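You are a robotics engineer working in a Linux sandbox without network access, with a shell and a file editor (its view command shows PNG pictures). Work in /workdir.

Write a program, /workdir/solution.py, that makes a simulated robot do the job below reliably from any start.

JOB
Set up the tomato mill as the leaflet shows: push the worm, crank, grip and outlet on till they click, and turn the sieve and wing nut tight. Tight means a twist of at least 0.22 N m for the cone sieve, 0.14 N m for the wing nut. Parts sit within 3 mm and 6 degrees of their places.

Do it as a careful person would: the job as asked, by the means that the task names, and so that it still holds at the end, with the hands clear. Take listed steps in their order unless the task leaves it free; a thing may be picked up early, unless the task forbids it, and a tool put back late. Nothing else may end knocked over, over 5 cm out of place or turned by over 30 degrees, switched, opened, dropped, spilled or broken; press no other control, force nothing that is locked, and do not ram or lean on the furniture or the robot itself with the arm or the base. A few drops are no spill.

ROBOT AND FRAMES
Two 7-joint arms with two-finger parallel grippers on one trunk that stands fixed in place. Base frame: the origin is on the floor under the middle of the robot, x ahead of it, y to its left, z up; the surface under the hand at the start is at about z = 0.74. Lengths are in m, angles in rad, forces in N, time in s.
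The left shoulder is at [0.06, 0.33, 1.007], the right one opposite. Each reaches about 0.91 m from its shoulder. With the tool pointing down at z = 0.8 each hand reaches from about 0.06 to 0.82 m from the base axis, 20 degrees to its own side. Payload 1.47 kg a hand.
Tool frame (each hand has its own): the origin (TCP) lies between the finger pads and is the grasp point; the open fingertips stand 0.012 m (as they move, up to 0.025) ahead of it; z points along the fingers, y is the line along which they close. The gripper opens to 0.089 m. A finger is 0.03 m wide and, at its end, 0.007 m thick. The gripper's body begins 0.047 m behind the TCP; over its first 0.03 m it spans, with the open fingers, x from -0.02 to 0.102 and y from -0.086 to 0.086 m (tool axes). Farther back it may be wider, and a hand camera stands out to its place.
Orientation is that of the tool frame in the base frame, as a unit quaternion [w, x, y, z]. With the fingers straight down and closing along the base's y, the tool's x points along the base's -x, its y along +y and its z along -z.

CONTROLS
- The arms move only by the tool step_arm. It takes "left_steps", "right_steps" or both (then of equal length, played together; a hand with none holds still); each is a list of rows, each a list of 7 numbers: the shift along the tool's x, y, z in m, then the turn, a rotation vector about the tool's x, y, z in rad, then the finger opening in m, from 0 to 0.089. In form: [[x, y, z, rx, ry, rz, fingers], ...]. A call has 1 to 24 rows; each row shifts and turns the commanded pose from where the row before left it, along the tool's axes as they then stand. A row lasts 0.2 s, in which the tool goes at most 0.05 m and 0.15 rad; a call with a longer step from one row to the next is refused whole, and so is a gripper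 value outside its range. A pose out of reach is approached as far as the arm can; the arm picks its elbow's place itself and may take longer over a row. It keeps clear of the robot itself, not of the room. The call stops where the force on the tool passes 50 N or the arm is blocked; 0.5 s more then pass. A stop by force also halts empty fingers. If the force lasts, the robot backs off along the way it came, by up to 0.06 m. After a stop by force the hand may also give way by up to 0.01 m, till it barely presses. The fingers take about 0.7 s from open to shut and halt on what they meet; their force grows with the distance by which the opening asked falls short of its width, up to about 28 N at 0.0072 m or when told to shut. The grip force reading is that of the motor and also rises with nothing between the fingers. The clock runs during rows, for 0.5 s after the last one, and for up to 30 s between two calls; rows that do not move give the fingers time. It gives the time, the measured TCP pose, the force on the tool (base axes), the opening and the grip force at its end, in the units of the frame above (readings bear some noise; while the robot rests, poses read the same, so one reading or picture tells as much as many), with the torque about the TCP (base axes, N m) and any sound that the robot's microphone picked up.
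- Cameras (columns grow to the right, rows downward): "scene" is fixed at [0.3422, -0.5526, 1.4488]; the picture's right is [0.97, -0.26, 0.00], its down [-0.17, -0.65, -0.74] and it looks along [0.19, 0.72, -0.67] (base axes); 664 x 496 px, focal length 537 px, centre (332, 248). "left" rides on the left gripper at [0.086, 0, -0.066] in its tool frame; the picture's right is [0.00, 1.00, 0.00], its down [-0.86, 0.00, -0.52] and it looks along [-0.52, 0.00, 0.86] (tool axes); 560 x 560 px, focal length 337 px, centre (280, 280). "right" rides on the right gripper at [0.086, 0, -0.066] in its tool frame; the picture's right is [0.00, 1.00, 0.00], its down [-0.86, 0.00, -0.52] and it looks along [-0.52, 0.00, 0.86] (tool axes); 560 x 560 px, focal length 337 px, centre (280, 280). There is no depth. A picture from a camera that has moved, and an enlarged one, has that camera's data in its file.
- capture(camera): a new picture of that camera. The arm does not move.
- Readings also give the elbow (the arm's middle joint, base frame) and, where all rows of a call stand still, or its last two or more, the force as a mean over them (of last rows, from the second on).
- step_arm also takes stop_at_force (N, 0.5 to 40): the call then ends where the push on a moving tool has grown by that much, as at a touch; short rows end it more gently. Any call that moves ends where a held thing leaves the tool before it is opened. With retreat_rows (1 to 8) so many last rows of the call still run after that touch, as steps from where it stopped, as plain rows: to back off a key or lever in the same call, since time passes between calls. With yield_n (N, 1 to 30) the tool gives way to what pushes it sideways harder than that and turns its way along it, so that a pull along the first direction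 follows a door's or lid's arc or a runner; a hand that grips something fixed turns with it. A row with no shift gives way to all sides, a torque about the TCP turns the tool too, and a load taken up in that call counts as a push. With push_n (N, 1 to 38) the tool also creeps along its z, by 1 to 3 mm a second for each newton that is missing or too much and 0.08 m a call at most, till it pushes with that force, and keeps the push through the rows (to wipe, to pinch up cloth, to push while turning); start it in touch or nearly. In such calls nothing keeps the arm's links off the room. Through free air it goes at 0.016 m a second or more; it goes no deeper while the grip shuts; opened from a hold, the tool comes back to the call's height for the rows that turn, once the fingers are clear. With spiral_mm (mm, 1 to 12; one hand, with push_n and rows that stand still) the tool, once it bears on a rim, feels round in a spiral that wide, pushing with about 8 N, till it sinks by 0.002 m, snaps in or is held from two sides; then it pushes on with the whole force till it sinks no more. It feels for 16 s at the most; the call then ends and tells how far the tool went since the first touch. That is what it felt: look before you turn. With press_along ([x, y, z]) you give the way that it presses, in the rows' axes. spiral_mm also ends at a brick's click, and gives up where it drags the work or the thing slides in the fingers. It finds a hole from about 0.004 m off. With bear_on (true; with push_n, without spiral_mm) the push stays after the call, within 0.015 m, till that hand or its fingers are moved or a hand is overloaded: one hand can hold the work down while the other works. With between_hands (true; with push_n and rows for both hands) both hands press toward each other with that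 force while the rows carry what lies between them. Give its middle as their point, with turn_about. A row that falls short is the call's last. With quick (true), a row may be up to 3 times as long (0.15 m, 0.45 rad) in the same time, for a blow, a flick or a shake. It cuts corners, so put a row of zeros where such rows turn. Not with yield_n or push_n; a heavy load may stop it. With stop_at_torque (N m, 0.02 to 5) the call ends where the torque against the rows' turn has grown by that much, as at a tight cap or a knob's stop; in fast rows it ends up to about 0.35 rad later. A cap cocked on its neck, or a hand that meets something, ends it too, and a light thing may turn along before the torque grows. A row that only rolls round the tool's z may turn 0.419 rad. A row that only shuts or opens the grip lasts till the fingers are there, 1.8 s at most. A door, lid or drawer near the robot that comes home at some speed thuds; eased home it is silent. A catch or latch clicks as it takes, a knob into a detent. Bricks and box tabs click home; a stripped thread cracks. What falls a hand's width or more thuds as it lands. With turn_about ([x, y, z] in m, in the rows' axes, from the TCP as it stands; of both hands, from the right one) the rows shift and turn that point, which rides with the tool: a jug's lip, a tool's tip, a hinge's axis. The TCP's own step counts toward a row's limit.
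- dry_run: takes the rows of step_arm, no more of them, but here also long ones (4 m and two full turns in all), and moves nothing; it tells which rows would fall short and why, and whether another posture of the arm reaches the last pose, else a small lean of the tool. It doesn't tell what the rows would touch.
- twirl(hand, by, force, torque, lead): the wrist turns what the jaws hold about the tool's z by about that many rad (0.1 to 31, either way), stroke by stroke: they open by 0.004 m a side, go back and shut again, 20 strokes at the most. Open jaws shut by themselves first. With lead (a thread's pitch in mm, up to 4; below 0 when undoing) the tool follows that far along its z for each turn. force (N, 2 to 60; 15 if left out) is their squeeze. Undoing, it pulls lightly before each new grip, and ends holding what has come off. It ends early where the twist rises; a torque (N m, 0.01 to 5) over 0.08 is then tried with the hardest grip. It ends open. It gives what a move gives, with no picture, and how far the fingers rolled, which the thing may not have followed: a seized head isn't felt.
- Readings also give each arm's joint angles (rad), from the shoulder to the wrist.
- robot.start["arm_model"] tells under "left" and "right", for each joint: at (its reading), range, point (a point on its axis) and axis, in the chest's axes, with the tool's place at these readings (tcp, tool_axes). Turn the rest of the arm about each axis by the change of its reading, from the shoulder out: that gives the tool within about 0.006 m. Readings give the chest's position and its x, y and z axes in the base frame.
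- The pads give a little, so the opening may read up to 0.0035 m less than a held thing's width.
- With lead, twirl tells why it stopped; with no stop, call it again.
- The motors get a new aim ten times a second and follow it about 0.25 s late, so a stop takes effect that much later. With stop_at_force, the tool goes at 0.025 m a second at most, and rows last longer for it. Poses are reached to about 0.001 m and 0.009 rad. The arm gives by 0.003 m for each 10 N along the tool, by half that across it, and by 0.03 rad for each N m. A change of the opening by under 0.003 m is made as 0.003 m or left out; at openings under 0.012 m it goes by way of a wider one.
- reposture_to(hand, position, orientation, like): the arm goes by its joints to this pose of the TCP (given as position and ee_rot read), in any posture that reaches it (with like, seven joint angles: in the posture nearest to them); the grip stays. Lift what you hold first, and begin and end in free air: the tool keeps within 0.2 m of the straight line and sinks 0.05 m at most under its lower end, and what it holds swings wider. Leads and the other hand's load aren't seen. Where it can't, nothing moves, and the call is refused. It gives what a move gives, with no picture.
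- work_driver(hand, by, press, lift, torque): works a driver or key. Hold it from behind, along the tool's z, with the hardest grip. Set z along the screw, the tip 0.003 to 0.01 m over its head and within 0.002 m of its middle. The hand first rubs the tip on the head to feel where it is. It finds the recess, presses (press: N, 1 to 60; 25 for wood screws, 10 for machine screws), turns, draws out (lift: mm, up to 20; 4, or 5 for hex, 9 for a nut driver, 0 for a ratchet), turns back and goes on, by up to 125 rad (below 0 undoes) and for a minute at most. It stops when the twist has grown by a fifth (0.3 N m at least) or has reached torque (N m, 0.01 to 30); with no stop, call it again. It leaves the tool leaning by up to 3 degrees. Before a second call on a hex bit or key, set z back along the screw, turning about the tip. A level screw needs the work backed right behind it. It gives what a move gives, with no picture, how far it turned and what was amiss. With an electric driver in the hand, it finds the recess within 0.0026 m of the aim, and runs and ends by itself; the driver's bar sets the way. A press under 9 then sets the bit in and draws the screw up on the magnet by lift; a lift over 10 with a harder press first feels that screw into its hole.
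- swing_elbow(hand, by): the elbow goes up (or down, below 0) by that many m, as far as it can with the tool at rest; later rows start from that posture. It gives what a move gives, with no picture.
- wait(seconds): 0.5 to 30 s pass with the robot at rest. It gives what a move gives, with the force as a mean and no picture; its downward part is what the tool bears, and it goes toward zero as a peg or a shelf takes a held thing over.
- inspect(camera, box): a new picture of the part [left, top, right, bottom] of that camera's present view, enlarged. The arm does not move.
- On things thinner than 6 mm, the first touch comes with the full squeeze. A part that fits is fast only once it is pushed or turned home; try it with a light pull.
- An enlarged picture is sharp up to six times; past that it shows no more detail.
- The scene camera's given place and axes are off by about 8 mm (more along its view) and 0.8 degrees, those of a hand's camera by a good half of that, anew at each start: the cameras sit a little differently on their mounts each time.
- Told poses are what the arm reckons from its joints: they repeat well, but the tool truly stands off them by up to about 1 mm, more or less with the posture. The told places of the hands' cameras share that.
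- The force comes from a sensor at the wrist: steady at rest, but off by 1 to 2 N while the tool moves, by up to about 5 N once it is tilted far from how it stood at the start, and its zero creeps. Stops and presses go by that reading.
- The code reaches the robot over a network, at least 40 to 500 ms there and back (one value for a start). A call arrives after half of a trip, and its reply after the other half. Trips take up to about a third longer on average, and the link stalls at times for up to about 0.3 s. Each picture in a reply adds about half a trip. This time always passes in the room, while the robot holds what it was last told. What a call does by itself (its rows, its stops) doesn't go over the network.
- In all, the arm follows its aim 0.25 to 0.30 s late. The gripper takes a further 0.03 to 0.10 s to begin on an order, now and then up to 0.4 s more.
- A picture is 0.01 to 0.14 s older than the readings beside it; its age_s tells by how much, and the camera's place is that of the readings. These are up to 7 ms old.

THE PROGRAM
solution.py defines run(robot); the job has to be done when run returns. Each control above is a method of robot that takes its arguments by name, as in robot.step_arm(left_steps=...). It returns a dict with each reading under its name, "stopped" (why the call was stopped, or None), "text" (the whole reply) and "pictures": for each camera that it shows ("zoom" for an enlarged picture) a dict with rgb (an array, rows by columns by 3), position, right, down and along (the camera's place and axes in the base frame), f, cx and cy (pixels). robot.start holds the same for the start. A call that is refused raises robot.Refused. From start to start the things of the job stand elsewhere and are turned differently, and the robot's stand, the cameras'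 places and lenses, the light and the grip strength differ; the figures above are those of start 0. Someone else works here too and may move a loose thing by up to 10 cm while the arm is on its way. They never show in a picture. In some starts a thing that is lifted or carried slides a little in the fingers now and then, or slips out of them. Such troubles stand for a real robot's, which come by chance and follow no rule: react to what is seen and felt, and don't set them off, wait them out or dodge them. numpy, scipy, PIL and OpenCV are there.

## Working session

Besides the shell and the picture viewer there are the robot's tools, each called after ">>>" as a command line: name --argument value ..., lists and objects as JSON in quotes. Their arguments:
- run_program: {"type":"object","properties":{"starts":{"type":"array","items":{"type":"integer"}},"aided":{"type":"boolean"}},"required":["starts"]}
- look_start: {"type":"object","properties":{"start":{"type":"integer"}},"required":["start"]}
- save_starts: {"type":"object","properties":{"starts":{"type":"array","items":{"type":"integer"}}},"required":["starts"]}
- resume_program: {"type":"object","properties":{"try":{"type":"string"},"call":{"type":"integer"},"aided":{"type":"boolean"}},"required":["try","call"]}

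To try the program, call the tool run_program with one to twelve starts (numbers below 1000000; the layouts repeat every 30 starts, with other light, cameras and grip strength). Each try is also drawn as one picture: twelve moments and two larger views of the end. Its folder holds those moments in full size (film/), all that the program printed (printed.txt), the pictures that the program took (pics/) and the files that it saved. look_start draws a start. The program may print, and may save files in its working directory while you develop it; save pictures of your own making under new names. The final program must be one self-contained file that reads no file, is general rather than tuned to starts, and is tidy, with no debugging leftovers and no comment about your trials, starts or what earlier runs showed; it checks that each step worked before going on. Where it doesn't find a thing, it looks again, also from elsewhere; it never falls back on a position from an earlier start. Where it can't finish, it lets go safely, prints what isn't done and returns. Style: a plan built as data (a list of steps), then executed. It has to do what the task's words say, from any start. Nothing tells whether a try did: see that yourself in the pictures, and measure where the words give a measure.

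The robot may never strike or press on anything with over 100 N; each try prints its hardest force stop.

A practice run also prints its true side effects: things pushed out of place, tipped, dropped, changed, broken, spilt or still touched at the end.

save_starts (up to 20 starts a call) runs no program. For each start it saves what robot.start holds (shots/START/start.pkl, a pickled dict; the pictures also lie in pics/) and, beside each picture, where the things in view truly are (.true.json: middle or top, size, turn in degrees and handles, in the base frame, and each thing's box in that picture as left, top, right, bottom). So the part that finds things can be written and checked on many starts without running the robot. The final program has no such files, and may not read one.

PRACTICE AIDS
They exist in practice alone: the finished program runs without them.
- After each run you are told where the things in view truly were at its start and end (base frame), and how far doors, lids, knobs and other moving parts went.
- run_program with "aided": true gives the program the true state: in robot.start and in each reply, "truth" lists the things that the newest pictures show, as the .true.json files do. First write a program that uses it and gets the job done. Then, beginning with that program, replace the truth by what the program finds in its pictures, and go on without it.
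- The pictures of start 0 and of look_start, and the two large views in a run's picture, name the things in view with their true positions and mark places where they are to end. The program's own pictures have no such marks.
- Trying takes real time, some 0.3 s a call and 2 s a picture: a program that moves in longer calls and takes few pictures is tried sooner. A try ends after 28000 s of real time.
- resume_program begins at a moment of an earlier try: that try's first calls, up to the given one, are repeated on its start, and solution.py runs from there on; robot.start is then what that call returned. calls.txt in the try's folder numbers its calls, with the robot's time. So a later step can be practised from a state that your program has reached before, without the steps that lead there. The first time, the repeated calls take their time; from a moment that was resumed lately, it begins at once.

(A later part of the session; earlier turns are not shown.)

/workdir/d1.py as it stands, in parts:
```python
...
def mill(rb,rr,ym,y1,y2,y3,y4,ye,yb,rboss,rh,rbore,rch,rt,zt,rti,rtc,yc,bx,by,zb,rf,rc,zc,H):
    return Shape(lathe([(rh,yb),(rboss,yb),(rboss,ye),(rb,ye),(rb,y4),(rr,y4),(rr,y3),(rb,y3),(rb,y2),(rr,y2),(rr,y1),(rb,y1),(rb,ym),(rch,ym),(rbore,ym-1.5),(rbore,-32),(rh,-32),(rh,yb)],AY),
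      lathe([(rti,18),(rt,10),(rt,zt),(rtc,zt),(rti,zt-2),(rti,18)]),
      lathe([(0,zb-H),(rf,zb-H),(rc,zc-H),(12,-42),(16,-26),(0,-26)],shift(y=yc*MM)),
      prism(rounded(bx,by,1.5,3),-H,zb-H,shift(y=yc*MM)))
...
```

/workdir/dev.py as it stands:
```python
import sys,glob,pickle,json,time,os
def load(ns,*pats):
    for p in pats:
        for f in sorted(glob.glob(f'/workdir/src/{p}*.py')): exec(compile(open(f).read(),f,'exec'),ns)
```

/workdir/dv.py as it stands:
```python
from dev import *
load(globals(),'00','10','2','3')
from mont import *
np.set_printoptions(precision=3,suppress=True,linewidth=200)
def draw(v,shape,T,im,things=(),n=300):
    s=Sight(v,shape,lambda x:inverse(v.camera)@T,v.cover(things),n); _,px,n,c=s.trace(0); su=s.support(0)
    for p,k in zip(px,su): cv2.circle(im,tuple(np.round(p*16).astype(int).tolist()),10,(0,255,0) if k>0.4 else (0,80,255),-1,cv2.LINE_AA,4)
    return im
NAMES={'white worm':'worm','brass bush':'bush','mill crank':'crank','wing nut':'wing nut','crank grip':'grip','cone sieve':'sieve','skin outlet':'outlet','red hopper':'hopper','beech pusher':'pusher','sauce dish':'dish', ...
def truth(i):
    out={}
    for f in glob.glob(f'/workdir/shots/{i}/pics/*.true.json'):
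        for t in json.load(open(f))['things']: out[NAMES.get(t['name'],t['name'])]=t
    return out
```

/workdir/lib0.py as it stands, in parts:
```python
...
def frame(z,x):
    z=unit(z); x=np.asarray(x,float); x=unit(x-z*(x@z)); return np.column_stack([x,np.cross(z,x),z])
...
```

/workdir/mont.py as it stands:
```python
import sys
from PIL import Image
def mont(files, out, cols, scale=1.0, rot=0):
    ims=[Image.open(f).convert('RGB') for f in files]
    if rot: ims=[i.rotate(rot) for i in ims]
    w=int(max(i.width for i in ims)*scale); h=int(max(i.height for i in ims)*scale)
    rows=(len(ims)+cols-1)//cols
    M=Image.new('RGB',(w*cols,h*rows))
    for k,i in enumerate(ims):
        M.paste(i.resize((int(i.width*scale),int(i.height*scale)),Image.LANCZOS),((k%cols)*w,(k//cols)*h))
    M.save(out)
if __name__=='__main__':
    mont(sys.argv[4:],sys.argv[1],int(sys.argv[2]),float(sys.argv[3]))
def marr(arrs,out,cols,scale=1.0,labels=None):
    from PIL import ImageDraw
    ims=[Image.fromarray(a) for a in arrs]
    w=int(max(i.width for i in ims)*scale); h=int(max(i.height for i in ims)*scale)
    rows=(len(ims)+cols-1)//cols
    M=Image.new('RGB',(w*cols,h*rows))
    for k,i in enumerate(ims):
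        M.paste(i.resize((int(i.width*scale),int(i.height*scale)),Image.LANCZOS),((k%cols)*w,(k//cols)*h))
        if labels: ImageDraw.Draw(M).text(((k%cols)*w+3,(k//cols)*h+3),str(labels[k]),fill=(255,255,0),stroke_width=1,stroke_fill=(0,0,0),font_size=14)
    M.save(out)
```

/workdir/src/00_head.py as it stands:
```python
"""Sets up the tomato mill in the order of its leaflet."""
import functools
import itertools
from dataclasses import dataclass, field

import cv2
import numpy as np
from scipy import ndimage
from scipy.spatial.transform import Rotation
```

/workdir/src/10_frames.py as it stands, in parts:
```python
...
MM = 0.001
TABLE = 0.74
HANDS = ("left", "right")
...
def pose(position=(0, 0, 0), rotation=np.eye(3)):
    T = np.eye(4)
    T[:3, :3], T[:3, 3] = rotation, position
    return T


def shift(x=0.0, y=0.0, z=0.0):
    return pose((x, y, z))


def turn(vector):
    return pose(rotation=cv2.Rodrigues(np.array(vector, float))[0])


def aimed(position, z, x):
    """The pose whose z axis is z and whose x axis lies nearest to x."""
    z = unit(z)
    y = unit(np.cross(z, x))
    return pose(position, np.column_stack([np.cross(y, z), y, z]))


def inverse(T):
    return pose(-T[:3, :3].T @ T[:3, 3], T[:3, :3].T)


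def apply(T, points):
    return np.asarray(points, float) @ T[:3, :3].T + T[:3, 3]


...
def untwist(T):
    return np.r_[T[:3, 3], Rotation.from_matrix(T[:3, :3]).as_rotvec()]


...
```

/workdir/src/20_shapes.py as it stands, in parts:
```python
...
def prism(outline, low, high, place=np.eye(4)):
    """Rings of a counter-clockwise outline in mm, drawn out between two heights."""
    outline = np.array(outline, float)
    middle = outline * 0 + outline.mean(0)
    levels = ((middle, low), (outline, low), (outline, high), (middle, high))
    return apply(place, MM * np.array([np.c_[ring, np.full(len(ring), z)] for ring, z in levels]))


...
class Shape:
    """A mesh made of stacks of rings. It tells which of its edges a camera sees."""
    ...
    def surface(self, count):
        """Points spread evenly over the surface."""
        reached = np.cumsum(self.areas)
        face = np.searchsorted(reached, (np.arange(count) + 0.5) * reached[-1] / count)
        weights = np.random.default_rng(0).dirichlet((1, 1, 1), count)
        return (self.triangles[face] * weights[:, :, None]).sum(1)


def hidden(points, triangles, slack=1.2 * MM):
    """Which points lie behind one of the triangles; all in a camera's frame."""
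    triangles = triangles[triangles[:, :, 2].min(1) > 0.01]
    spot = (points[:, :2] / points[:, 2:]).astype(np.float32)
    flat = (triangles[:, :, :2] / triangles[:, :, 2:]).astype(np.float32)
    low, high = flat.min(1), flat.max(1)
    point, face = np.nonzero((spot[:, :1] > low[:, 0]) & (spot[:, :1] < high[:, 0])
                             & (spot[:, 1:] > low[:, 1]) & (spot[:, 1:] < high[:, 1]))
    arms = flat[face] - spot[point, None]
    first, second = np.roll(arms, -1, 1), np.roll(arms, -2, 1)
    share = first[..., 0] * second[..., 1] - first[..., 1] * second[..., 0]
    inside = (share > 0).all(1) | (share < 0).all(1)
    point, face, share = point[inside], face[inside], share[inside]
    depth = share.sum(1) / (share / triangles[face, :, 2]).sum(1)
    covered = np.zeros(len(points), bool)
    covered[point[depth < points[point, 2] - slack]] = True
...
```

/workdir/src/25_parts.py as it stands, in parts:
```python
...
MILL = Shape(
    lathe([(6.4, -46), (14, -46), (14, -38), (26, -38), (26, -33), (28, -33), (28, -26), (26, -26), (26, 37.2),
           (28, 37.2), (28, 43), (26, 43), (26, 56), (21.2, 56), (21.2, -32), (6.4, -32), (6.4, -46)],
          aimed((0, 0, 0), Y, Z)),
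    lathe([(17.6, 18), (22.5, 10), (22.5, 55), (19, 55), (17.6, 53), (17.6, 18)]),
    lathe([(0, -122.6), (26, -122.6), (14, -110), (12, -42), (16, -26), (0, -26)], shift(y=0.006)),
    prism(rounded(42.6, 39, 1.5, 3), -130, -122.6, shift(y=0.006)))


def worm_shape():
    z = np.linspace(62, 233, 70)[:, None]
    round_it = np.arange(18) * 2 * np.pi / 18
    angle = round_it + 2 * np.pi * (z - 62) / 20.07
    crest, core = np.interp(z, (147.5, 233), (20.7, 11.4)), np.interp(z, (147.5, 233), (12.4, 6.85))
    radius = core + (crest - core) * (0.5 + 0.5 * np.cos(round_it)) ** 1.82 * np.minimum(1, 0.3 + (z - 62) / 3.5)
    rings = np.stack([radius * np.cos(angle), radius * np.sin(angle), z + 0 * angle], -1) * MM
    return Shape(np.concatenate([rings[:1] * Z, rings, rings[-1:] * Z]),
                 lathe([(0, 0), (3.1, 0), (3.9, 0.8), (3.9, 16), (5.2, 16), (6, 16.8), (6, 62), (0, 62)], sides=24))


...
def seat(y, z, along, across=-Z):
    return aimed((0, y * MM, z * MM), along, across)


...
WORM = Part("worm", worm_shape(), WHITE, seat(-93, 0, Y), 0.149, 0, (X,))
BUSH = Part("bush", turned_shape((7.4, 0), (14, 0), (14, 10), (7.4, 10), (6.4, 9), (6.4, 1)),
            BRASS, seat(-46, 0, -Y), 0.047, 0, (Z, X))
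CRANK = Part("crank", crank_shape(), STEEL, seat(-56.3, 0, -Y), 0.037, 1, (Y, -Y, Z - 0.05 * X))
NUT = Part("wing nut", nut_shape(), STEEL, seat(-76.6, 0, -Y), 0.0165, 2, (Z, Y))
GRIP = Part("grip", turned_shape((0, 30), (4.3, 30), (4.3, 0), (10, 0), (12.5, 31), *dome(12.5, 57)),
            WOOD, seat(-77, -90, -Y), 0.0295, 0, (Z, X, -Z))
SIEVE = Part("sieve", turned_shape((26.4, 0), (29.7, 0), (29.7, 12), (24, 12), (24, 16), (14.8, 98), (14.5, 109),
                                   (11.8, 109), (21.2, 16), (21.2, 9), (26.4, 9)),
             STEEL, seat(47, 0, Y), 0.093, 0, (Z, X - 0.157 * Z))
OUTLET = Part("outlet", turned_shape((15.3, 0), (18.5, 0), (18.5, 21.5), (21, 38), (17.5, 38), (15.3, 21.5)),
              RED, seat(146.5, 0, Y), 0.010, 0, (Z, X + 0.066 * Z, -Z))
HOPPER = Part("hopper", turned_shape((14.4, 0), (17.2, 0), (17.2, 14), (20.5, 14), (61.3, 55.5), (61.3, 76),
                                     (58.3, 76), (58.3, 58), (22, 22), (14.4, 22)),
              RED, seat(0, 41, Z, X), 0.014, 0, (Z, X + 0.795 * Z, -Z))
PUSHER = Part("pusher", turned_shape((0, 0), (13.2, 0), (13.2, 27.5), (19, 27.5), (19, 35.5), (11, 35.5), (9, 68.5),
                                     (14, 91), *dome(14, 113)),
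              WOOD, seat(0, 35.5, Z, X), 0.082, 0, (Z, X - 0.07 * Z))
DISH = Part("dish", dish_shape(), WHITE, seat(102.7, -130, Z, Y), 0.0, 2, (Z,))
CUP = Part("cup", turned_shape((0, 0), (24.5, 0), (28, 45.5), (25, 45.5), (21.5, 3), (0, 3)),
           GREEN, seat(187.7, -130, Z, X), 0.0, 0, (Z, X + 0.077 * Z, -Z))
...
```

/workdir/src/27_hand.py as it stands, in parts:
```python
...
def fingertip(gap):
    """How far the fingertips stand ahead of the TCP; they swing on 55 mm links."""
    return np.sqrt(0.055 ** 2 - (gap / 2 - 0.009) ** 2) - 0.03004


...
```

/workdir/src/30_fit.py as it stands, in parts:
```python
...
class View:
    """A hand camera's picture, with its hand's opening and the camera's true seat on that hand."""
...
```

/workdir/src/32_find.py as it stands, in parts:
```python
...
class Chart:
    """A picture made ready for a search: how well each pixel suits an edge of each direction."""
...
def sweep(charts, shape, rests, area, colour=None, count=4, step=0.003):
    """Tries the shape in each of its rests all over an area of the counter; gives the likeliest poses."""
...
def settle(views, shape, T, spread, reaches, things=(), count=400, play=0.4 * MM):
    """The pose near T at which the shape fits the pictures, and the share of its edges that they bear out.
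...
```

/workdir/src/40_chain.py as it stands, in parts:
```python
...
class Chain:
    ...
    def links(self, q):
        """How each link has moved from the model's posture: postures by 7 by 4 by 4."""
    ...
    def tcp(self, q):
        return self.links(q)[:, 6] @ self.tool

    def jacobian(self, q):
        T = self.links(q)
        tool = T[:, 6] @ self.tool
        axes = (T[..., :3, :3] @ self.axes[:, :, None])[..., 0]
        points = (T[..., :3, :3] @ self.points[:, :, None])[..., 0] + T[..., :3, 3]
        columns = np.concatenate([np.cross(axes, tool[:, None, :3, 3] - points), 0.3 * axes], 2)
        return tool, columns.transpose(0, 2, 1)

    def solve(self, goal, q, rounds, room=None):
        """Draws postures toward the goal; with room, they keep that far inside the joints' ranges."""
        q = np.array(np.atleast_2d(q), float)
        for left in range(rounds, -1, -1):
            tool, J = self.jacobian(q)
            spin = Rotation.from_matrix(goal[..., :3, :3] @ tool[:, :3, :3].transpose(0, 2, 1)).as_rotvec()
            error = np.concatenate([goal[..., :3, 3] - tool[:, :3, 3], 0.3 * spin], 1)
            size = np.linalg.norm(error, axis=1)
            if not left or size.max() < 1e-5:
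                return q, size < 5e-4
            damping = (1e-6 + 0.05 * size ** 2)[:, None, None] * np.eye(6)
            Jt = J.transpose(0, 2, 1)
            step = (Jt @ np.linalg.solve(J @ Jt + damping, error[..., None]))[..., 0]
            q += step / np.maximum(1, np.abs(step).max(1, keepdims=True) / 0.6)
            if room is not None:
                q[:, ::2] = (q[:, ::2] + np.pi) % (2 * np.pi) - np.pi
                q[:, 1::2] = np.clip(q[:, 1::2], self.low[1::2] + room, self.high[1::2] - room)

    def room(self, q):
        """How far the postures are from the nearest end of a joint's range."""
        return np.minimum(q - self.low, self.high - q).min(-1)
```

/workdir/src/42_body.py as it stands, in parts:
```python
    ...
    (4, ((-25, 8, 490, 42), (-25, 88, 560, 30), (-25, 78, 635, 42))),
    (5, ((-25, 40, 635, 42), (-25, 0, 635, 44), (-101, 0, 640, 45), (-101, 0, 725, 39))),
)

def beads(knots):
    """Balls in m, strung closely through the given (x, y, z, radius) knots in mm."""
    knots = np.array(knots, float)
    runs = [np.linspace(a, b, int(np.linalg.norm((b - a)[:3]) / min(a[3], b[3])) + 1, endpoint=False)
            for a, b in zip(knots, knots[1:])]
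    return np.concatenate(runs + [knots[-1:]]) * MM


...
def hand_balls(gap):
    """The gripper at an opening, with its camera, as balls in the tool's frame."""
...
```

View /workdir/v/m1.png

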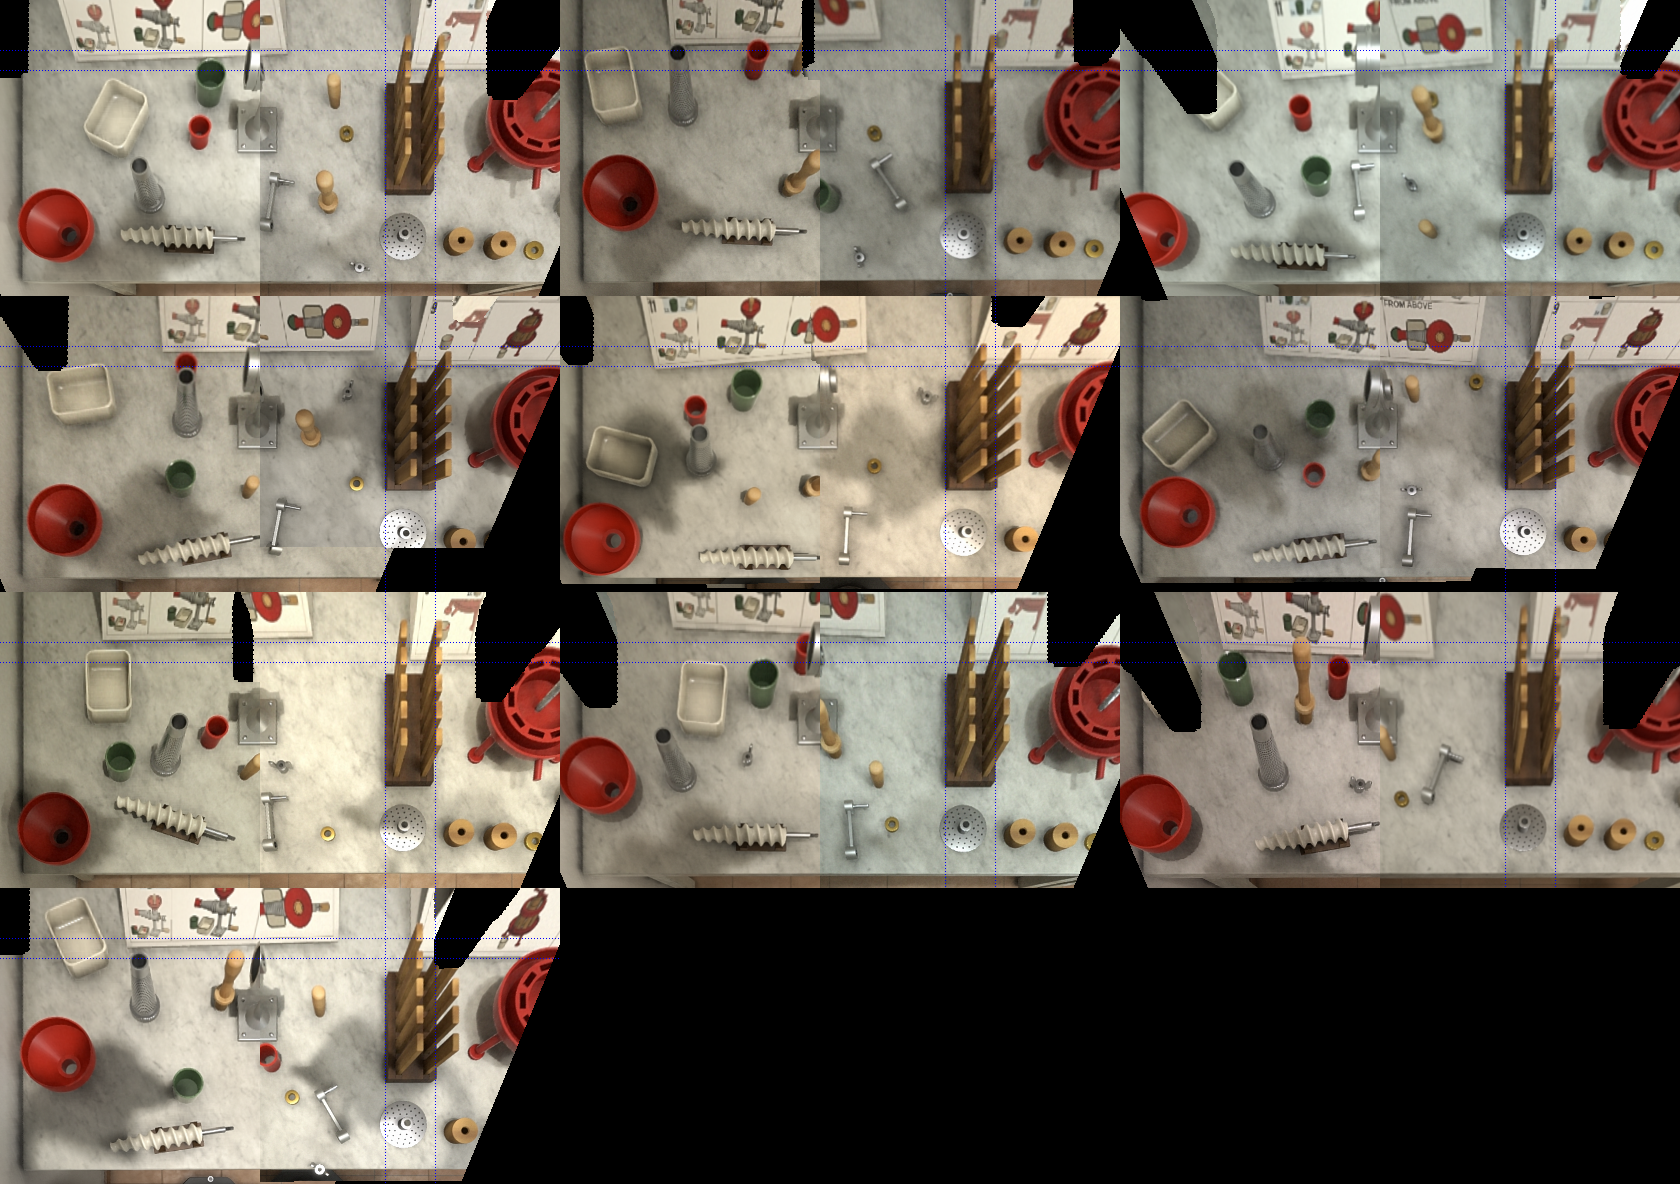

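```bash
cd /workdir && cat > t5.py <<'E'
from dv import *
CAL=pickle.load(open('cal.pkl','rb')); I=[]
LEAN=0.5
LEAFLET=Shape(prism([(0,-210),(2,-210),(2,210),(0,210)],0,297,turn(Y*LEAN)))
for i in range(10):
    s=pickle.load(open(f'shots/{i}/start.pkl','rb')); mo,m=CAL[i]
    V=[View(s['pictures'][h],h,OPEN,k) for h,k in zip(HANDS,mo)]; th=[(MILL,m)]
    C=[Chart(v,th) for v in V]; t=time.time()
    R=[settle(V,LEAFLET,T,(.01,.01,.003,1e-4,.05,.05),(10,6,4,2),th) for T in sweep(C,LEAFLET,[shift(z=TABLE)@turn(Z*a) for a in np.arange(-.15,.16,.015)],(m[:2,3]+(.07,-.06),m[:2,3]+(.24,.22)),count=8)]
    R.sort(key=lambda r:-r[1]); print(i,round(time.time()-t),[(untwist(inverse(m)@T)[[0,1,2,4,5]],round(float(s),2)) for T,s in R[:3]])
    I.append(draw(V[0],LEAFLET,R[0][0],V[0].rgb.copy()))
marr(I[:6],'v/m1.png',3)
E
python t5.py
```

```text
0 1 [(array([ 0.14 ,  0.156, -0.121,  0.024,  0.04 ]), 0.88), (array([ 0.163,  0.157, -0.099,  0.094,  0.077]), 0.58), (array([ 0.189,  0.162, -0.113, -0.031,  0.019]), 0.52)]
1 1 [(array([ 0.172,  0.087, -0.124,  0.032,  0.013]), 0.86), (array([ 0.19 ,  0.09 , -0.128,  0.028,  0.011]), 0.73), (array([ 0.164,  0.087, -0.133,  0.039,  0.016]), 0.65)]
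2 1 [(array([ 0.115, -0.016, -0.123,  0.007,  0.067]), 0.83), (array([ 0.154, -0.012, -0.138, -0.017,  0.07 ]), 0.53), (array([ 0.096,  0.154, -0.117,  0.064,  0.079]), 0.48)]
3 1 [(array([ 0.148, -0.017, -0.124,  0.021,  0.002]), 0.9), (array([ 0.149,  0.155, -0.126,  0.029, -0.   ]), 0.5), (array([ 0.2  , -0.013, -0.11 ,  0.046, -0.002]), 0.47)]
4 1 [(array([ 0.128,  0.118, -0.122, -0.008,  0.079]), 0.78), (array([ 0.117,  0.208, -0.119,  0.024,  0.079]), 0.55), (array([ 0.133,  0.029, -0.121, -0.004,  0.078]), 0.52)]
5 1 [(array([ 0.126,  0.021, -0.118,  0.055, -0.061]), 0.83), (array([ 0.117, -0.07 , -0.114,  0.092, -0.071]), 0.58), (array([ 0.135,  0.191, -0.117,  0.069, -0.064]), 0.54)]
6 1 [(array([ 0.164,  0.104, -0.124,  0.036,  0.013]), 0.91), (array([ 0.219,  0.11 , -0.117,  0.019, -0.007]), 0.57), (array([ 0.172,  0.018, -0.13 ,  0.004,  0.012]), 0.48)]
7 1 [(array([ 0.174,  0.082, -0.123,  0.011, -0.043]), 0.89), (array([ 0.193,  0.081, -0.096,  0.114, -0.005]), 0.56), (array([ 0.126,  0.079, -0.138,  0.026, -0.044]), 0.52)]
8 1 [(array([ 0.132,  0.102, -0.124,  0.022, -0.042]), 0.86), (array([ 0.219,  0.11 , -0.13 ,  0.037, -0.015]), 0.51), (array([ 0.212,  0.109, -0.126,  0.065, -0.013]), 0.51)]
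9 1 [(array([ 0.145,  0.055, -0.123,  0.002,  0.023]), 0.88), (array([ 0.134,  0.226, -0.117,  0.063,  0.036]), 0.56), (array([ 0.217,  0.053, -0.138, -0.022,  0.02 ]), 0.43)]
```

View /workdir/v/m1.png

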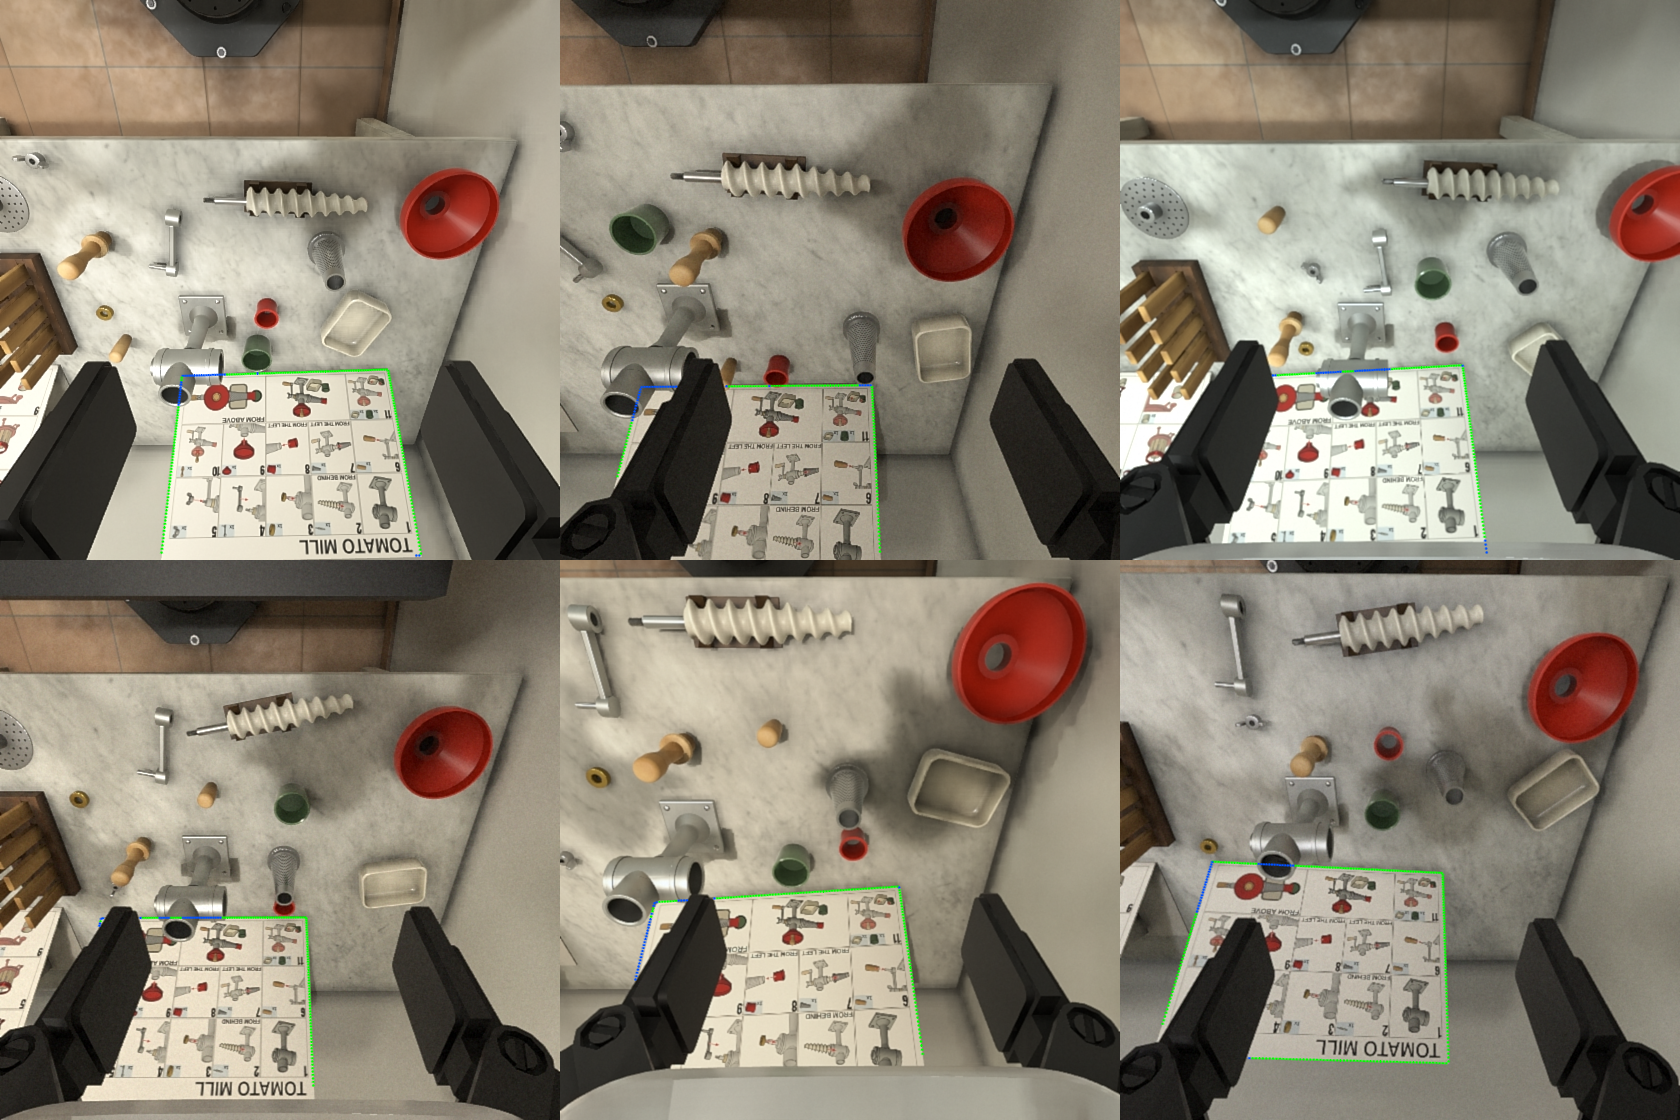

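```bash
cd /workdir && python - <<'E'
s=open('src/25_parts.py').read()
s=s.replace('''

def worm_shape():''','''
LEAFLET = Shape(prism([(0, -210), (2, -210), (2, 210), (0, 210)], 0, 297, shift(z=0.006) @ turn(Y * np.pi / 6)))


def worm_shape():''').replace("shift(y=0.006)))\n\nLEAFLET","shift(y=0.006)))\nLEAFLET")
open('src/25_parts.py','w').write(s)
s=open('src/40_chain.py').read()
old=s[s.index('    def solve'):s.index('    def room')]
s=s.replace(old,'''    def solve(self, goal, q, rounds):
        """Draws postures toward their goals with the least motion; tells which got there."""
        q = np.array(np.atleast_2d(q), float)
        for left in range(rounds, -1, -1):
            tool, J = self.jacobian(q)
            spin = np.cross(tool[:, :3, :3], goal[..., :3, :3], axis=-2).sum(-1) / 2
            error = np.concatenate([goal[..., :3, 3] - tool[:, :3, 3], 0.3 * spin], 1)
            size = np.linalg.norm(error, axis=1)
            if not left or (size < 1e-5).all():
                return q, (size < 5e-4) & ((tool * goal)[:, :3, :3].sum((1, 2)) > 2)
            damping = (1e-6 + 0.05 * size ** 2)[:, None, None] * np.eye(6)
            Jt = J.transpose(0, 2, 1)
            step = (Jt @ np.linalg.solve(J @ Jt + damping, error[..., None]))[..., 0]
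            q += step / np.maximum(1, np.abs(step).max(1, keepdims=True) / 0.6)

''').replace("def room(self, q)","def slack(self, q)")
open('src/40_chain.py','w').write(s)
s=open('src/42_body.py').read()
s=s.replace("(-101, 0, 640, 45)","(-101, 0, 632, 48)").replace(")\n\n\n\n\ndef beads",")\n\n\ndef beads")
s+='''def spread_out(T, points):
    """The points carried by each of many poses."""
    return points @ np.swapaxes(T[..., :3, :3], -1, -2) + T[..., None, :3, 3]


def crowding(clearance, ample):
    """The cost of a clearance: none when it is ample, endless when nothing is left of it."""
    return np.where(clearance > 0, np.maximum(1 - clearance / ample, 0) ** 2, np.inf)


class Arm(Chain):
    """An arm with its bulk, and a stock of postures over the counter from which to solve for others."""

    def __init__(self, hand, model, chest):
        super().__init__(model, chest)
        mirror = (1, 1 if hand == "left" else -1, 1)
        upright = self.links(np.zeros(7))[0]
        balls = [(link, apply(inverse(upright[link]), self.points[0] + ball[:3] * mirror), ball[3])
                 for link, knots in ARM_BALLS for ball in beads(knots)]
        self.outer = slice(sum(link == 0 for link, _, _ in balls) + 1, len(balls))
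        balls += [(6, apply(self.tool, ball[:3]), ball[3]) for ball in hand_balls(OPEN) if ball[3] > 0.02]
        self.link, self.centres, self.radii = (np.array(column) for column in zip(*balls))
        self.pairs = np.nonzero(self.link[:, None] + 3 <= self.link)
        q = np.random.default_rng(0).uniform((-2.6, -1.7, -2.6, 0.3, -2.4, -0.6, 0), (2.6, 1.7, 2.6, 2.9, 2.4, 2.8, 0),
                                             (60000, 7))
        tool = self.tcp(q)
        x, y, z = tool[:, :3, 3].T
        useful = (x > 0.1) & (abs(y) < 0.8) & (z > TABLE - 0.05) & (z < TABLE + 0.5) & (tool[:, 2, 2] < 0.3)
        self.stock, self.stock_tools = q[useful], tool[useful]
        self.index = cKDTree(self.key(self.stock_tools))

    @staticmethod
    def key(tool):
        return np.concatenate([tool[:, :3, 3] - 0.2 * tool[:, :3, 2], 0.25 * tool[:, :3, 2]], 1)

    def postures(self, goals, each=12):
        """Postures that reach the goals, and the number of the goal for each."""
        near = self.index.query(self.key(goals), each)[1].ravel()
        goal = np.repeat(np.arange(len(goals)), each)
        q, tool = self.stock[near], self.stock_tools[near]
        roll = np.arctan2(*[(tool[:, :3, k] * goals[goal, :3, 0]).sum(1) for k in (1, 0)])
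        q[:, 6] = roll * np.sign(self.axes[6] @ self.tool[:3, 2])
        q, reached = self.solve(goals[goal], q, 8)
        q[:, ::2] = (q[:, ::2] + np.pi) % (2 * np.pi) - np.pi
        good = reached & (self.slack(q) > 0.1)
        return q[good], goal[good]

    def clearance(self, q, room):
        """How far each posture's links are from the room and from each other."""
        T = self.links(q)[:, self.link]
        centres = (T[..., :3, :3] @ self.centres[:, :, None])[..., 0] + T[..., :3, 3]
        first, second = self.pairs
        own = np.linalg.norm(centres[:, first] - centres[:, second], axis=2) - self.radii[first] - self.radii[second]
        return np.minimum(own.min(1), room.clearance(centres[:, self.outer], self.radii[self.outer]) - 0.005)

    def strain(self, q):
        """The cost of postures near a joint's end or near a stretched or folded arm."""
        J = self.jacobian(q)[1]
        agility = np.sqrt(np.maximum(np.linalg.eigvalsh(J @ J.transpose(0, 2, 1))[:, 0], 0))
        return crowding(self.slack(q) - 0.1, 0.35) + 2 * crowding(agility - 0.03, 0.06)


'''
open('src/42_body.py','w').write(s)
s=open('src/00_head.py').read()
s=s.replace("from scipy.spatial.transform","from scipy.sparse.csgraph import dijkstra\nfrom scipy.spatial import cKDTree\nfrom scipy.spatial.transform")
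open('src/00_head.py','w').write(s)
E
cat > src/44_room.py <<'E'
# ---------------------------------------------------------------- keeping clear

# What stands round the bolted mill, as boxes in mm in its frame.
SURROUNDINGS = MM * np.array([
    [(-2000, 480, -900), (2000, 900, 2000)],    # side wall
    [(390, -2000, -900), (900, 2000, 2000)],    # back wall
    [(-130, -350, -130), (100, -250, -105)],    # foot of the stave rack
    [(-121, -328, -130), (75, -260, -12)],      # its staves
    [(-260, -900, -130), (-160, -234, -95)],    # small parts of the grape press
    [(-125, -900, -130), (140, -410, -30)],     # its tray
    [(-30, -600, -130), (60, -500, 200)],       # its spindle
    [(115, -900, -130), (330, -290, 140)],      # its leaflet
])
WORKTOP = MM * np.array([(-305, -240), (200, 470)])
FAR = 0.04


class Room:
    """What one arm must keep clear of: counter, surroundings, things as (shape, pose), and balls."""

    def __init__(self, mill, things, balls=np.zeros((0, 4))):
        self.mill = mill
        self.boxes = (SURROUNDINGS + mill[:3, 3]).astype(np.float32)
        self.clouds = [(cKDTree(np.concatenate([apply(T, shape.skin) for shape, T in things])), 0.0)]
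        for low, high in ((0, 0.015), (0.015, 0.04), (0.04, 0.06)):
            group = balls[(balls[:, 3] > low) & (balls[:, 3] <= high), :3]
            self.clouds += [(cKDTree(group), high + 0.01)] * (len(group) > 0)

    def clearance(self, centres, radii, counter=True):
        """The least clearance in each row of balls, up to FAR. Large balls stand for rougher shapes."""
        radii = np.broadcast_to(radii + 0.2 * np.maximum(radii - 0.008, 0), centres.shape[:-1]).ravel()
        points = centres.reshape(-1, 3)
        free = np.minimum(points[:, 2] - TABLE - radii, FAR) if counter else np.full(len(points), FAR)
        columns = np.ascontiguousarray(points.T, np.float32)

        def outside(low, high):
            return np.sqrt(sum(np.maximum(np.maximum(a - column, column - b), 0) ** 2
                               for column, a, b in zip(columns, low, high))) - radii

        for box in self.boxes:
            free = np.minimum(free, outside(*box))
        for cloud, thickness in self.clouds:
            near = outside(np.float32(cloud.mins), np.float32(cloud.maxes)) - thickness < free
            for group in (near & (radii < 0.015), near & (radii >= 0.015)):
                if group.any():
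                    limit = radii[group].max() + thickness + FAR
                    distance = cloud.query(points[group], eps=0.05, distance_upper_bound=limit)[0]
                    free[group] = np.minimum(free[group], distance - thickness - radii[group])
        return free.reshape(centres.shape[:-1]).min(-1, initial=FAR)

    def around(self, poses, balls, counter=True):
        """The clearance of balls carried by each pose."""
        return self.clearance(spread_out(poses, balls[:, :3]), balls[:, 3], counter)


def follow(arm, room, ways, now):
    """For each way (a row of tool poses) the cost of the best posture in which to begin it, and that posture."""
    costs, best = np.full(len(ways), np.inf), np.zeros((len(ways), 7))
    if not len(ways):
        return costs, best
    first, way = arm.postures(ways[:, 0])
    habit = 0.03 * ((first - now) ** 2) @ (0.5, 1, 0.5, 1, 1, 1, 0.3) + 0.02 * first ** 2 @ (1, 3, 1, 0, 2, 0, 0)
    q, worst = first, np.zeros(len(first))
    for k in range(ways.shape[1]):
        q, reached = arm.solve(ways[way, k], q, 4)
        worst = np.maximum(worst, arm.strain(q) + 2 * crowding(arm.clearance(q, room), 0.035))
        alive = reached & np.isfinite(worst)
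        first, way, habit, q, worst = (values[alive] for values in (first, way, habit, q, worst))
    order = np.argsort(-(habit + worst))
    costs[way[order]], best[way[order]] = (habit + worst)[order], first[order]
    return costs, best


def route(arm, room, start, goal, balls, laden):
    """Postures through which the joints can go straight from start to goal; None if there are none.

    The balls ride with the tool. A laden hand stays low and over the counter where it can.
    """
    rng = np.random.default_rng(1)
    ends = np.array([start, goal])
    end_tools = arm.tcp(ends)

    def clearance(q):
        return np.minimum(arm.clearance(q, room) + 0.01, room.around(arm.tcp(q), balls))

    at_ends = np.minimum(clearance(ends) - 0.003, 0.6 * clearance(ends))

    def free(q):
        away = np.linalg.norm(q[:, None] - ends, axis=2)
        return clearance(q) > np.minimum(0.02, (at_ends + 0.02 * np.maximum(away - 0.05, 0)).min(1))

    def toll(q):
        x, _, z = (arm.tcp(q)[:, :3, 3] - room.mill[:3, 3]).T
        return laden * (20 * np.maximum(WORKTOP[0, 0] + 0.05 - x, 0) + 6 * np.maximum(z - 0.05, 0)).mean()

    for count in (60, 240, 700):
        base = rng.choice([0, 1, 0.5, 0.3, 0.7], count, p=[0.3, 0.3, 0.2, 0.1, 0.1])[:, None] * (goal - start) + start
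        size = rng.uniform(0.2, 1 + count / 400, (count, 1))
        tools = arm.tcp(base)
        tools[:, :3, 3] += size * (rng.normal((-0.03, 0, 0.1), 0.07, (count, 3)) - 0.05 * tools[:, :3, 2])
        nodes = arm.solve(tools, base, 6)[0] + size * rng.normal(0, 0.05 + count / 2500, (count, 7))
        nodes = np.concatenate([ends, nodes[(arm.slack(nodes) > 0.15) & np.isfinite(arm.strain(nodes)) & free(nodes)]])
        lengths = np.linalg.norm((nodes[:, None] - nodes) * (0.7, 1, 0.7, 1, 0.7, 0.7, 0.3), axis=2) + 0.3
        checked = set()
        while len(checked) < 2 * count:
            total, before = dijkstra(lengths, indices=0, return_predecessors=True)
            if not np.isfinite(total[1]):
                break
            path = [1]
            while path[-1]:
                path.append(before[path[-1]])
            untried = [leg for leg in zip(path, path[1:]) if frozenset(leg) not in checked]
            if not untried:
                return nodes[path[-2::-1]]
            a, b = untried[0]
            checked.add(frozenset((a, b)))
            q = np.linspace(nodes[a], nodes[b], int(lengths[a, b] / 0.04))[1:-1]
            clear = free(q[::5]).all() and free(q).all()
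            lengths[a, b] = lengths[b, a] = lengths[a, b] * (1 + toll(q)) if clear else np.inf
    return None


E
cat > src/46_grasps.py <<'E'
# ---------------------------------------------------------------- grasps

@dataclass(eq=False)
class Grasp:
    tool: np.ndarray    # the tool's pose in the part's frame
    width: float
    cost: float

    @property
    def opening(self):
        return min(self.width + 0.016, OPEN)


def pinches(width, low, high, tilts, floor=-1000, past=None, frame=np.eye(4), cost=0.0):
    """Grasps that close along a frame's y on its z axis between low and high (mm).

    The tool leans from that axis by each of the tilts (degrees), with its camera on either side. The
    fingers stay above floor, and reach no farther than past beyond the axis.
    """
    tip = fingertip(width * MM) / MM
    pad = np.array([(x, 0, tip - z) for x in np.linspace(-14, 14, 15) for z in np.linspace(1.5, 22.5, 15)])
    corners = np.array([(x, 0, tip - z) for x in (-12, 12) for z in (4, 36)])
    grasps = []
    for tilt in np.radians(tilts):
        T = turn(Y * (np.pi + tilt))
        spots = apply(T, pad)
        rise = max((low + high) / 2 - spots[:, 2].mean(), floor + 4 - apply(T, corners)[:, 2].min())
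        touching = spots[(spots[:, 2] + rise > low) & (spots[:, 2] + rise < high)]
        aside = -touching[:, 0].mean()
        if past is not None:
            aside = max(aside, 4 - past - apply(T, corners)[:, 0].min())
        T = frame @ shift(aside * MM, 0, rise * MM) @ T
        grasps += [Grasp(T @ turn(Z * roll), width * MM, cost) for roll in (0, np.pi)]
    return grasps


def rim(x, y, outward):
    """The frame for pinching a wall that stands at (x, y) in mm."""
    return aimed((x * MM, y * MM, 0), Z, np.cross(outward, Z))


def degrees(first, last, step=15):
    return np.arange(first, last + 1, step)


ALONG_ARM = aimed((0, 0, 0.012), X, Y)
GRASPS = {
    WORM: pinches(40, 112, 142.4, degrees(60, 105), past=12),
    BUSH: pinches(28, 0, 10, degrees(0, 50, 10), floor=1.8),
    CRANK: (pinches(6, 35, 60, np.r_[degrees(-135, -45), degrees(45, 135)], past=10.3, frame=ALONG_ARM)
            + pinches(25, 0, 20, degrees(-90, 45), floor=2)),
    NUT: pinches(19.4, 0, 14.5, degrees(-50, 50, 10), floor=3),
    GRIP: pinches(25, 31, 51, degrees(0, 90)) + pinches(25, 31, 51, degrees(45, 105), past=10.3, cost=0.1),
    SIEVE: pinches(44, 30, 55, degrees(30, 105), floor=30),
    OUTLET: pinches(42, 20, 38, degrees(0, 135)),
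    HOPPER: pinches(5, 58, 76, degrees(-30, 30), floor=59, frame=rim(0, 59, Y)),
    PUSHER: pinches(28, 91, 107, degrees(0, 90)) + pinches(28, 91, 107, degrees(45, 90), past=11.5, cost=0.1),
    DISH: [grasp for frame in (rim(40, 22, X), rim(40, -22, X), rim(0, 55, Y))
           for grasp in pinches(4, 14, 36, degrees(-60, 60), floor=10, frame=frame)],
    CUP: pinches(56, 30, 46, degrees(0, 75)) + pinches(7, 28, 46, degrees(-30, 30), frame=rim(0, 24, Y), cost=0.7),
}


def spins(part, count=24):
    """The moves about its own axis that leave a part as it was."""
    count = part.sides or count
    return np.array([turn(Z * 2 * np.pi * k / count) for k in range(count)])


E
cat > t6.py <<'E'
from dv import *
load(globals(),'4')
CAL=pickle.load(open('cal.pkl','rb'))
s=pickle.load(open(f'shots/0/start.pkl','rb')); m=CAL[0][1]
t=time.time(); arms={h:Arm(h,s['arm_model'][h],pose(s['chest position'],np.array(s['chest axes']).T)) for h in HANDS}; print(time.time()-t,len(arms['left'].stock),len(arms['left'].radii),len(arms['left'].pairs[0]),len(hand_balls(OPEN)))
a=arms['left']; q0=np.array(s['left_joint angles'])
t=time.time(); room=Room(m,[(MILL,m),(LEAFLET,m@shift(.14,.15,-.13))]); print(time.time()-t,room.clouds[0][0].n)
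print(a.clearance(q0[None],room),a.strain(q0[None]))
G=np.array([m@SIEVE.seat@S@g.tool for g in GRASPS[SIEVE] for S in spins(SIEVE)])
ways=np.stack([shift(y=d)@G for d in (.11,.07,.035,0)],1)
t=time.time(); c=room.around(ways,hand_balls(.05)).min(1); print(time.time()-t,len(c),(c>0).sum())
t=time.time(); cost,q=follow(a,room,ways[c>0],q0); print(time.time()-t,np.isfinite(cost).sum(),np.sort(cost)[:10],q[np.argmin(cost)])
t=time.time(); print(route(a,room,q0,q[np.argmin(cost)],hand_balls(OPEN),False),time.time()-t)
for k in np.argsort(cost)[10:80:10]:
    t=time.time(); r=route(a,room,q[k],q[np.argmin(cost)],hand_balls(OPEN),True); print(cost[k],None if r is None else len(r),time.time()-t)
E
export OMP_NUM_THREADS=1; python t6.py
```

```text
1.4965121746063232 10652 56 642 119
0.01767897605895996 52169
[-0.012] [0.]
5.223641633987427 288 190
0.7050485610961914 76 [0.086 0.088 0.094 0.12  0.181 0.218 0.223 0.234 0.242 0.242] [ 0.443  0.545 -0.328  1.581  0.194  1.048 -1.51 ]
[[ 0.443  0.545 -0.328  1.581  0.194  1.048 -1.51 ]] 0.07990074157714844
0.26977741236319935 1 0.3327805995941162
0.36713482611450876 2 0.4812328815460205
0.4758186174398392 1 0.39151525497436523
0.6996945814254247 1 0.5124101638793945
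0.9577498054894076 None 55.67693281173706
1.177561786916731 1 0.28463268280029297
2.152025374341171 2 0.4647512435913086
```

```bash
cd /workdir && python - <<'E'
s=open('src/20_shapes.py').read()
s=s.replace('''        return (self.triangles[face] * weights[:, :, None]).sum(1)

''','''        return (self.triangles[face] * weights[:, :, None]).sum(1)

    @functools.cached_property
    def nearest(self):
        """A grid round the shape that holds the nearest surface point: its corner, its step, the grid."""
        step = max(0.0025, self.radius / 50)
        corner = self.corners.min(0) - 0.04
        grid = np.full((*((self.corners.max(0) + 0.04 - corner) / step).astype(int), 3), np.nan, np.float32)
        grid[tuple(((self.skin - corner) / step).astype(int).T)] = self.skin
        cells = ndimage.distance_transform_edt(np.isnan(grid[..., 0]), return_distances=False, return_indices=True)
        return corner, step, grid[tuple(cells)]

    def distance(self, points):
        corner, step, grid = self.nearest
        cells = np.clip(((points - corner) / step).astype(int), 0, np.array(grid.shape[:3]) - 1)
        return np.linalg.norm(points - grid[tuple(cells.T)], axis=1) - 0.0005

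''')
open('src/20_shapes.py','w').write(s)
s=open('src/44_room.py').read()
old=s[s.index('    def __init__(self, mill'):s.index('    def around')]
s=s.replace(old,'''    def __init__(self, mill, things, balls=()):
        self.mill, self.balls = mill, balls
        self.boxes = np.float32(SURROUNDINGS + mill[:3, 3])
        self.things = [(shape, inverse(T), bounds(apply(T, shape.corners))) for shape, T in things]

    def clearance(self, centres, radii, counter=True):
        """The least clearance in each row of balls, up to FAR. Large balls stand for rougher shapes."""
        radii = np.broadcast_to(np.float32(radii + 0.2 * np.maximum(radii - 0.008, 0)), centres.shape[:-1]).ravel()
        points = centres.reshape(-1, 3)
        columns = np.ascontiguousarray(points.T, np.float32)
        free = np.minimum(columns[2] - radii - (TABLE if counter else 0), FAR)

        def outside(box):
            return np.sqrt(sum(np.maximum(np.maximum(low - column, column - high), 0) ** 2
                               for column, low, high in zip(columns, *box))) - radii

        for box in self.boxes:
            free = np.minimum(free, outside(box))
        for shape, to_shape, box in self.things:
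            near = np.flatnonzero(outside(box) < free)
            free[near] = np.minimum(free[near], shape.distance(apply(to_shape, points[near])) - radii[near])
        if len(self.balls):
            near = np.flatnonzero(outside(bounds(self.balls[:, :3])) - 0.08 < free)
            distance = (cdist(points[near], self.balls[:, :3]) - self.balls[:, 3]).min(1)
            free[near] = np.minimum(free[near], distance - radii[near] - 0.015)
        return free.reshape(centres.shape[:-1]).min(-1, initial=FAR)

''').replace('''class Room:''','''def bounds(points):
    return np.float32([points.min(0), points.max(0)])


class Room:''')
open('src/44_room.py','w').write(s)
s=open('src/00_head.py').read()
s=s.replace("from scipy.spatial.transform","from scipy.spatial.distance import cdist\nfrom scipy.spatial.transform")
open('src/00_head.py','w').write(s)
E
cat >> t6.py <<'E'
A,_=pickle.load(open('surv.pkl','rb'))
Q=np.unique(np.round([r['left_joint angles'] for _,_,_,r in A],2),axis=0)
T = a.links(Q)[:, a.link]; c=(T[..., :3, :3] @ a.centres[:, :, None])[..., 0] + T[..., :3, 3]; f,g=a.pairs
own = np.linalg.norm(c[:, f] - c[:, g], axis=2) - a.radii[f] - a.radii[g]
for o,q in zip(own,Q): k=o.argmin(); print(q,o[k].round(3),a.link[f[k]],a.link[g[k]],f[k],g[k])
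print(a.link)
E
export OMP_NUM_THREADS=1; python t6.py
```

```text
1.398097038269043 10652 56 642 119Traceback (most recent call last):
  File "/workdir/t6.py", line 7, in <module>
    t=time.time(); room=Room(m,[(MILL,m),(LEAFLET,m@shift(.14,.15,-.13))]); print(time.time()-t,room.clouds[0][0].n)
                                                                                                ^^^^^^^^^^^
AttributeError: 'Room' object has no attribute 'clouds'
```

```bash
cd /workdir && sed -i 's/,room.clouds\[0\]\[0\].n//' t6.py; export OMP_NUM_THREADS=1; python t6.py
```

```text
1.3965072631835938 10652 56 642 119
0.0002498626708984375
[-0.012] [0.]
0.017817020416259766 288 190
0.3233058452606201 76 [0.086 0.088 0.094 0.12  0.181 0.218 0.223 0.234 0.242 0.242] [ 0.443  0.545 -0.328  1.581  0.194  1.048 -1.51 ]
[[ 0.443  0.545 -0.328  1.581  0.194  1.048 -1.51 ]] 0.017431020736694336
0.26977741236319935 1 0.017673730850219727
0.36713482611450876 2 0.021534442901611328
0.4758186174398392 1 0.01700305938720703
0.6996945814254247 1 0.017486095428466797
0.9577498054894076 None 13.811444282531738
1.177561691529967 1 0.018419742584228516
2.152023185138801 2 0.03183317184448242
[ 0.27  1.   -0.12  0.36  0.26  2.31 -2.84] 0.066 3 6 27 43
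[ 0.34  0.59 -0.22  1.07  0.2   2.02 -2.98] 0.105 3 6 27 43
[ 0.51 -0.55  0.14  2.74 -0.44  0.58 -2.17] 0.113 1 4 11 28
[ 0.51 -0.48  0.24  2.75 -0.65  0.49 -1.88] 0.11 1 4 11 28
[ 0.52  0.43 -0.02  1.16  0.02  1.57 -2.63] 0.174 3 6 27 43
[ 0.58  0.23 -0.28  1.68 -0.03  0.95 -2.81] 0.197 0 3 4 17
[ 0.7   0.77 -0.97  1.63  1.56  1.67  0.95] 0.168 3 6 27 54
[ 0.72 -0.39 -0.14  1.79 -0.05  1.73 -2.56] 0.159 3 6 27 43
[ 0.98  0.6  -1.15  1.67  1.23  1.43  1.23] 0.183 3 6 27 54
[ 1.22 -0.27 -0.73  2.2  -0.26  0.83 -3.08] 0.174 1 4 12 28
[ 1.24 -0.28 -0.75  2.2  -0.28  0.83 -3.08] 0.174 1 4 12 28
[ 1.26 -0.27 -0.78  2.2  -0.28  0.83 -3.08] 0.174 1 4 12 28
[ 1.28 -0.28 -0.77  2.18 -0.31  0.88 -3.02] 0.176 1 4 12 28
[ 1.28 -0.28 -0.77  2.18 -0.31  0.89 -3.02] 0.176 1 4 12 28
[ 1.31 -0.25 -0.8   2.18 -0.28  0.84 -3.07] 0.176 1 4 12 28
[ 1.44  0.64 -1.46  1.55  0.8   1.4   2.19] 0.187 3 6 27 54
[ 1.46  0.86 -1.72  1.55  1.03  1.6   2.08] 0.173 3 6 27 54
[ 1.59  0.55 -1.72  1.86  0.49  1.64  2.89] 0.157 3 6 27 43
[ 1.63  1.   -1.9   1.93  0.93  1.64  2.73] 0.162 3 6 27 43
[ 1.65  0.97 -1.88  1.94  0.9   1.6   2.74] 0.166 3 6 27 43
[ 1.66  0.94 -1.87  1.93  0.88  1.59  1.18] 0.172 3 6 27 54
[0 0 0 0 0 1 1 1 1 1 1 1 1 2 2 2 2 3 3 3 3 3 3 3 3 3 3 3 4 4 4 4 4 4 4 4 5 5 5 5 5 5 5 6 6 6 6 6 6 6 6 6 6 6 6 6]
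```

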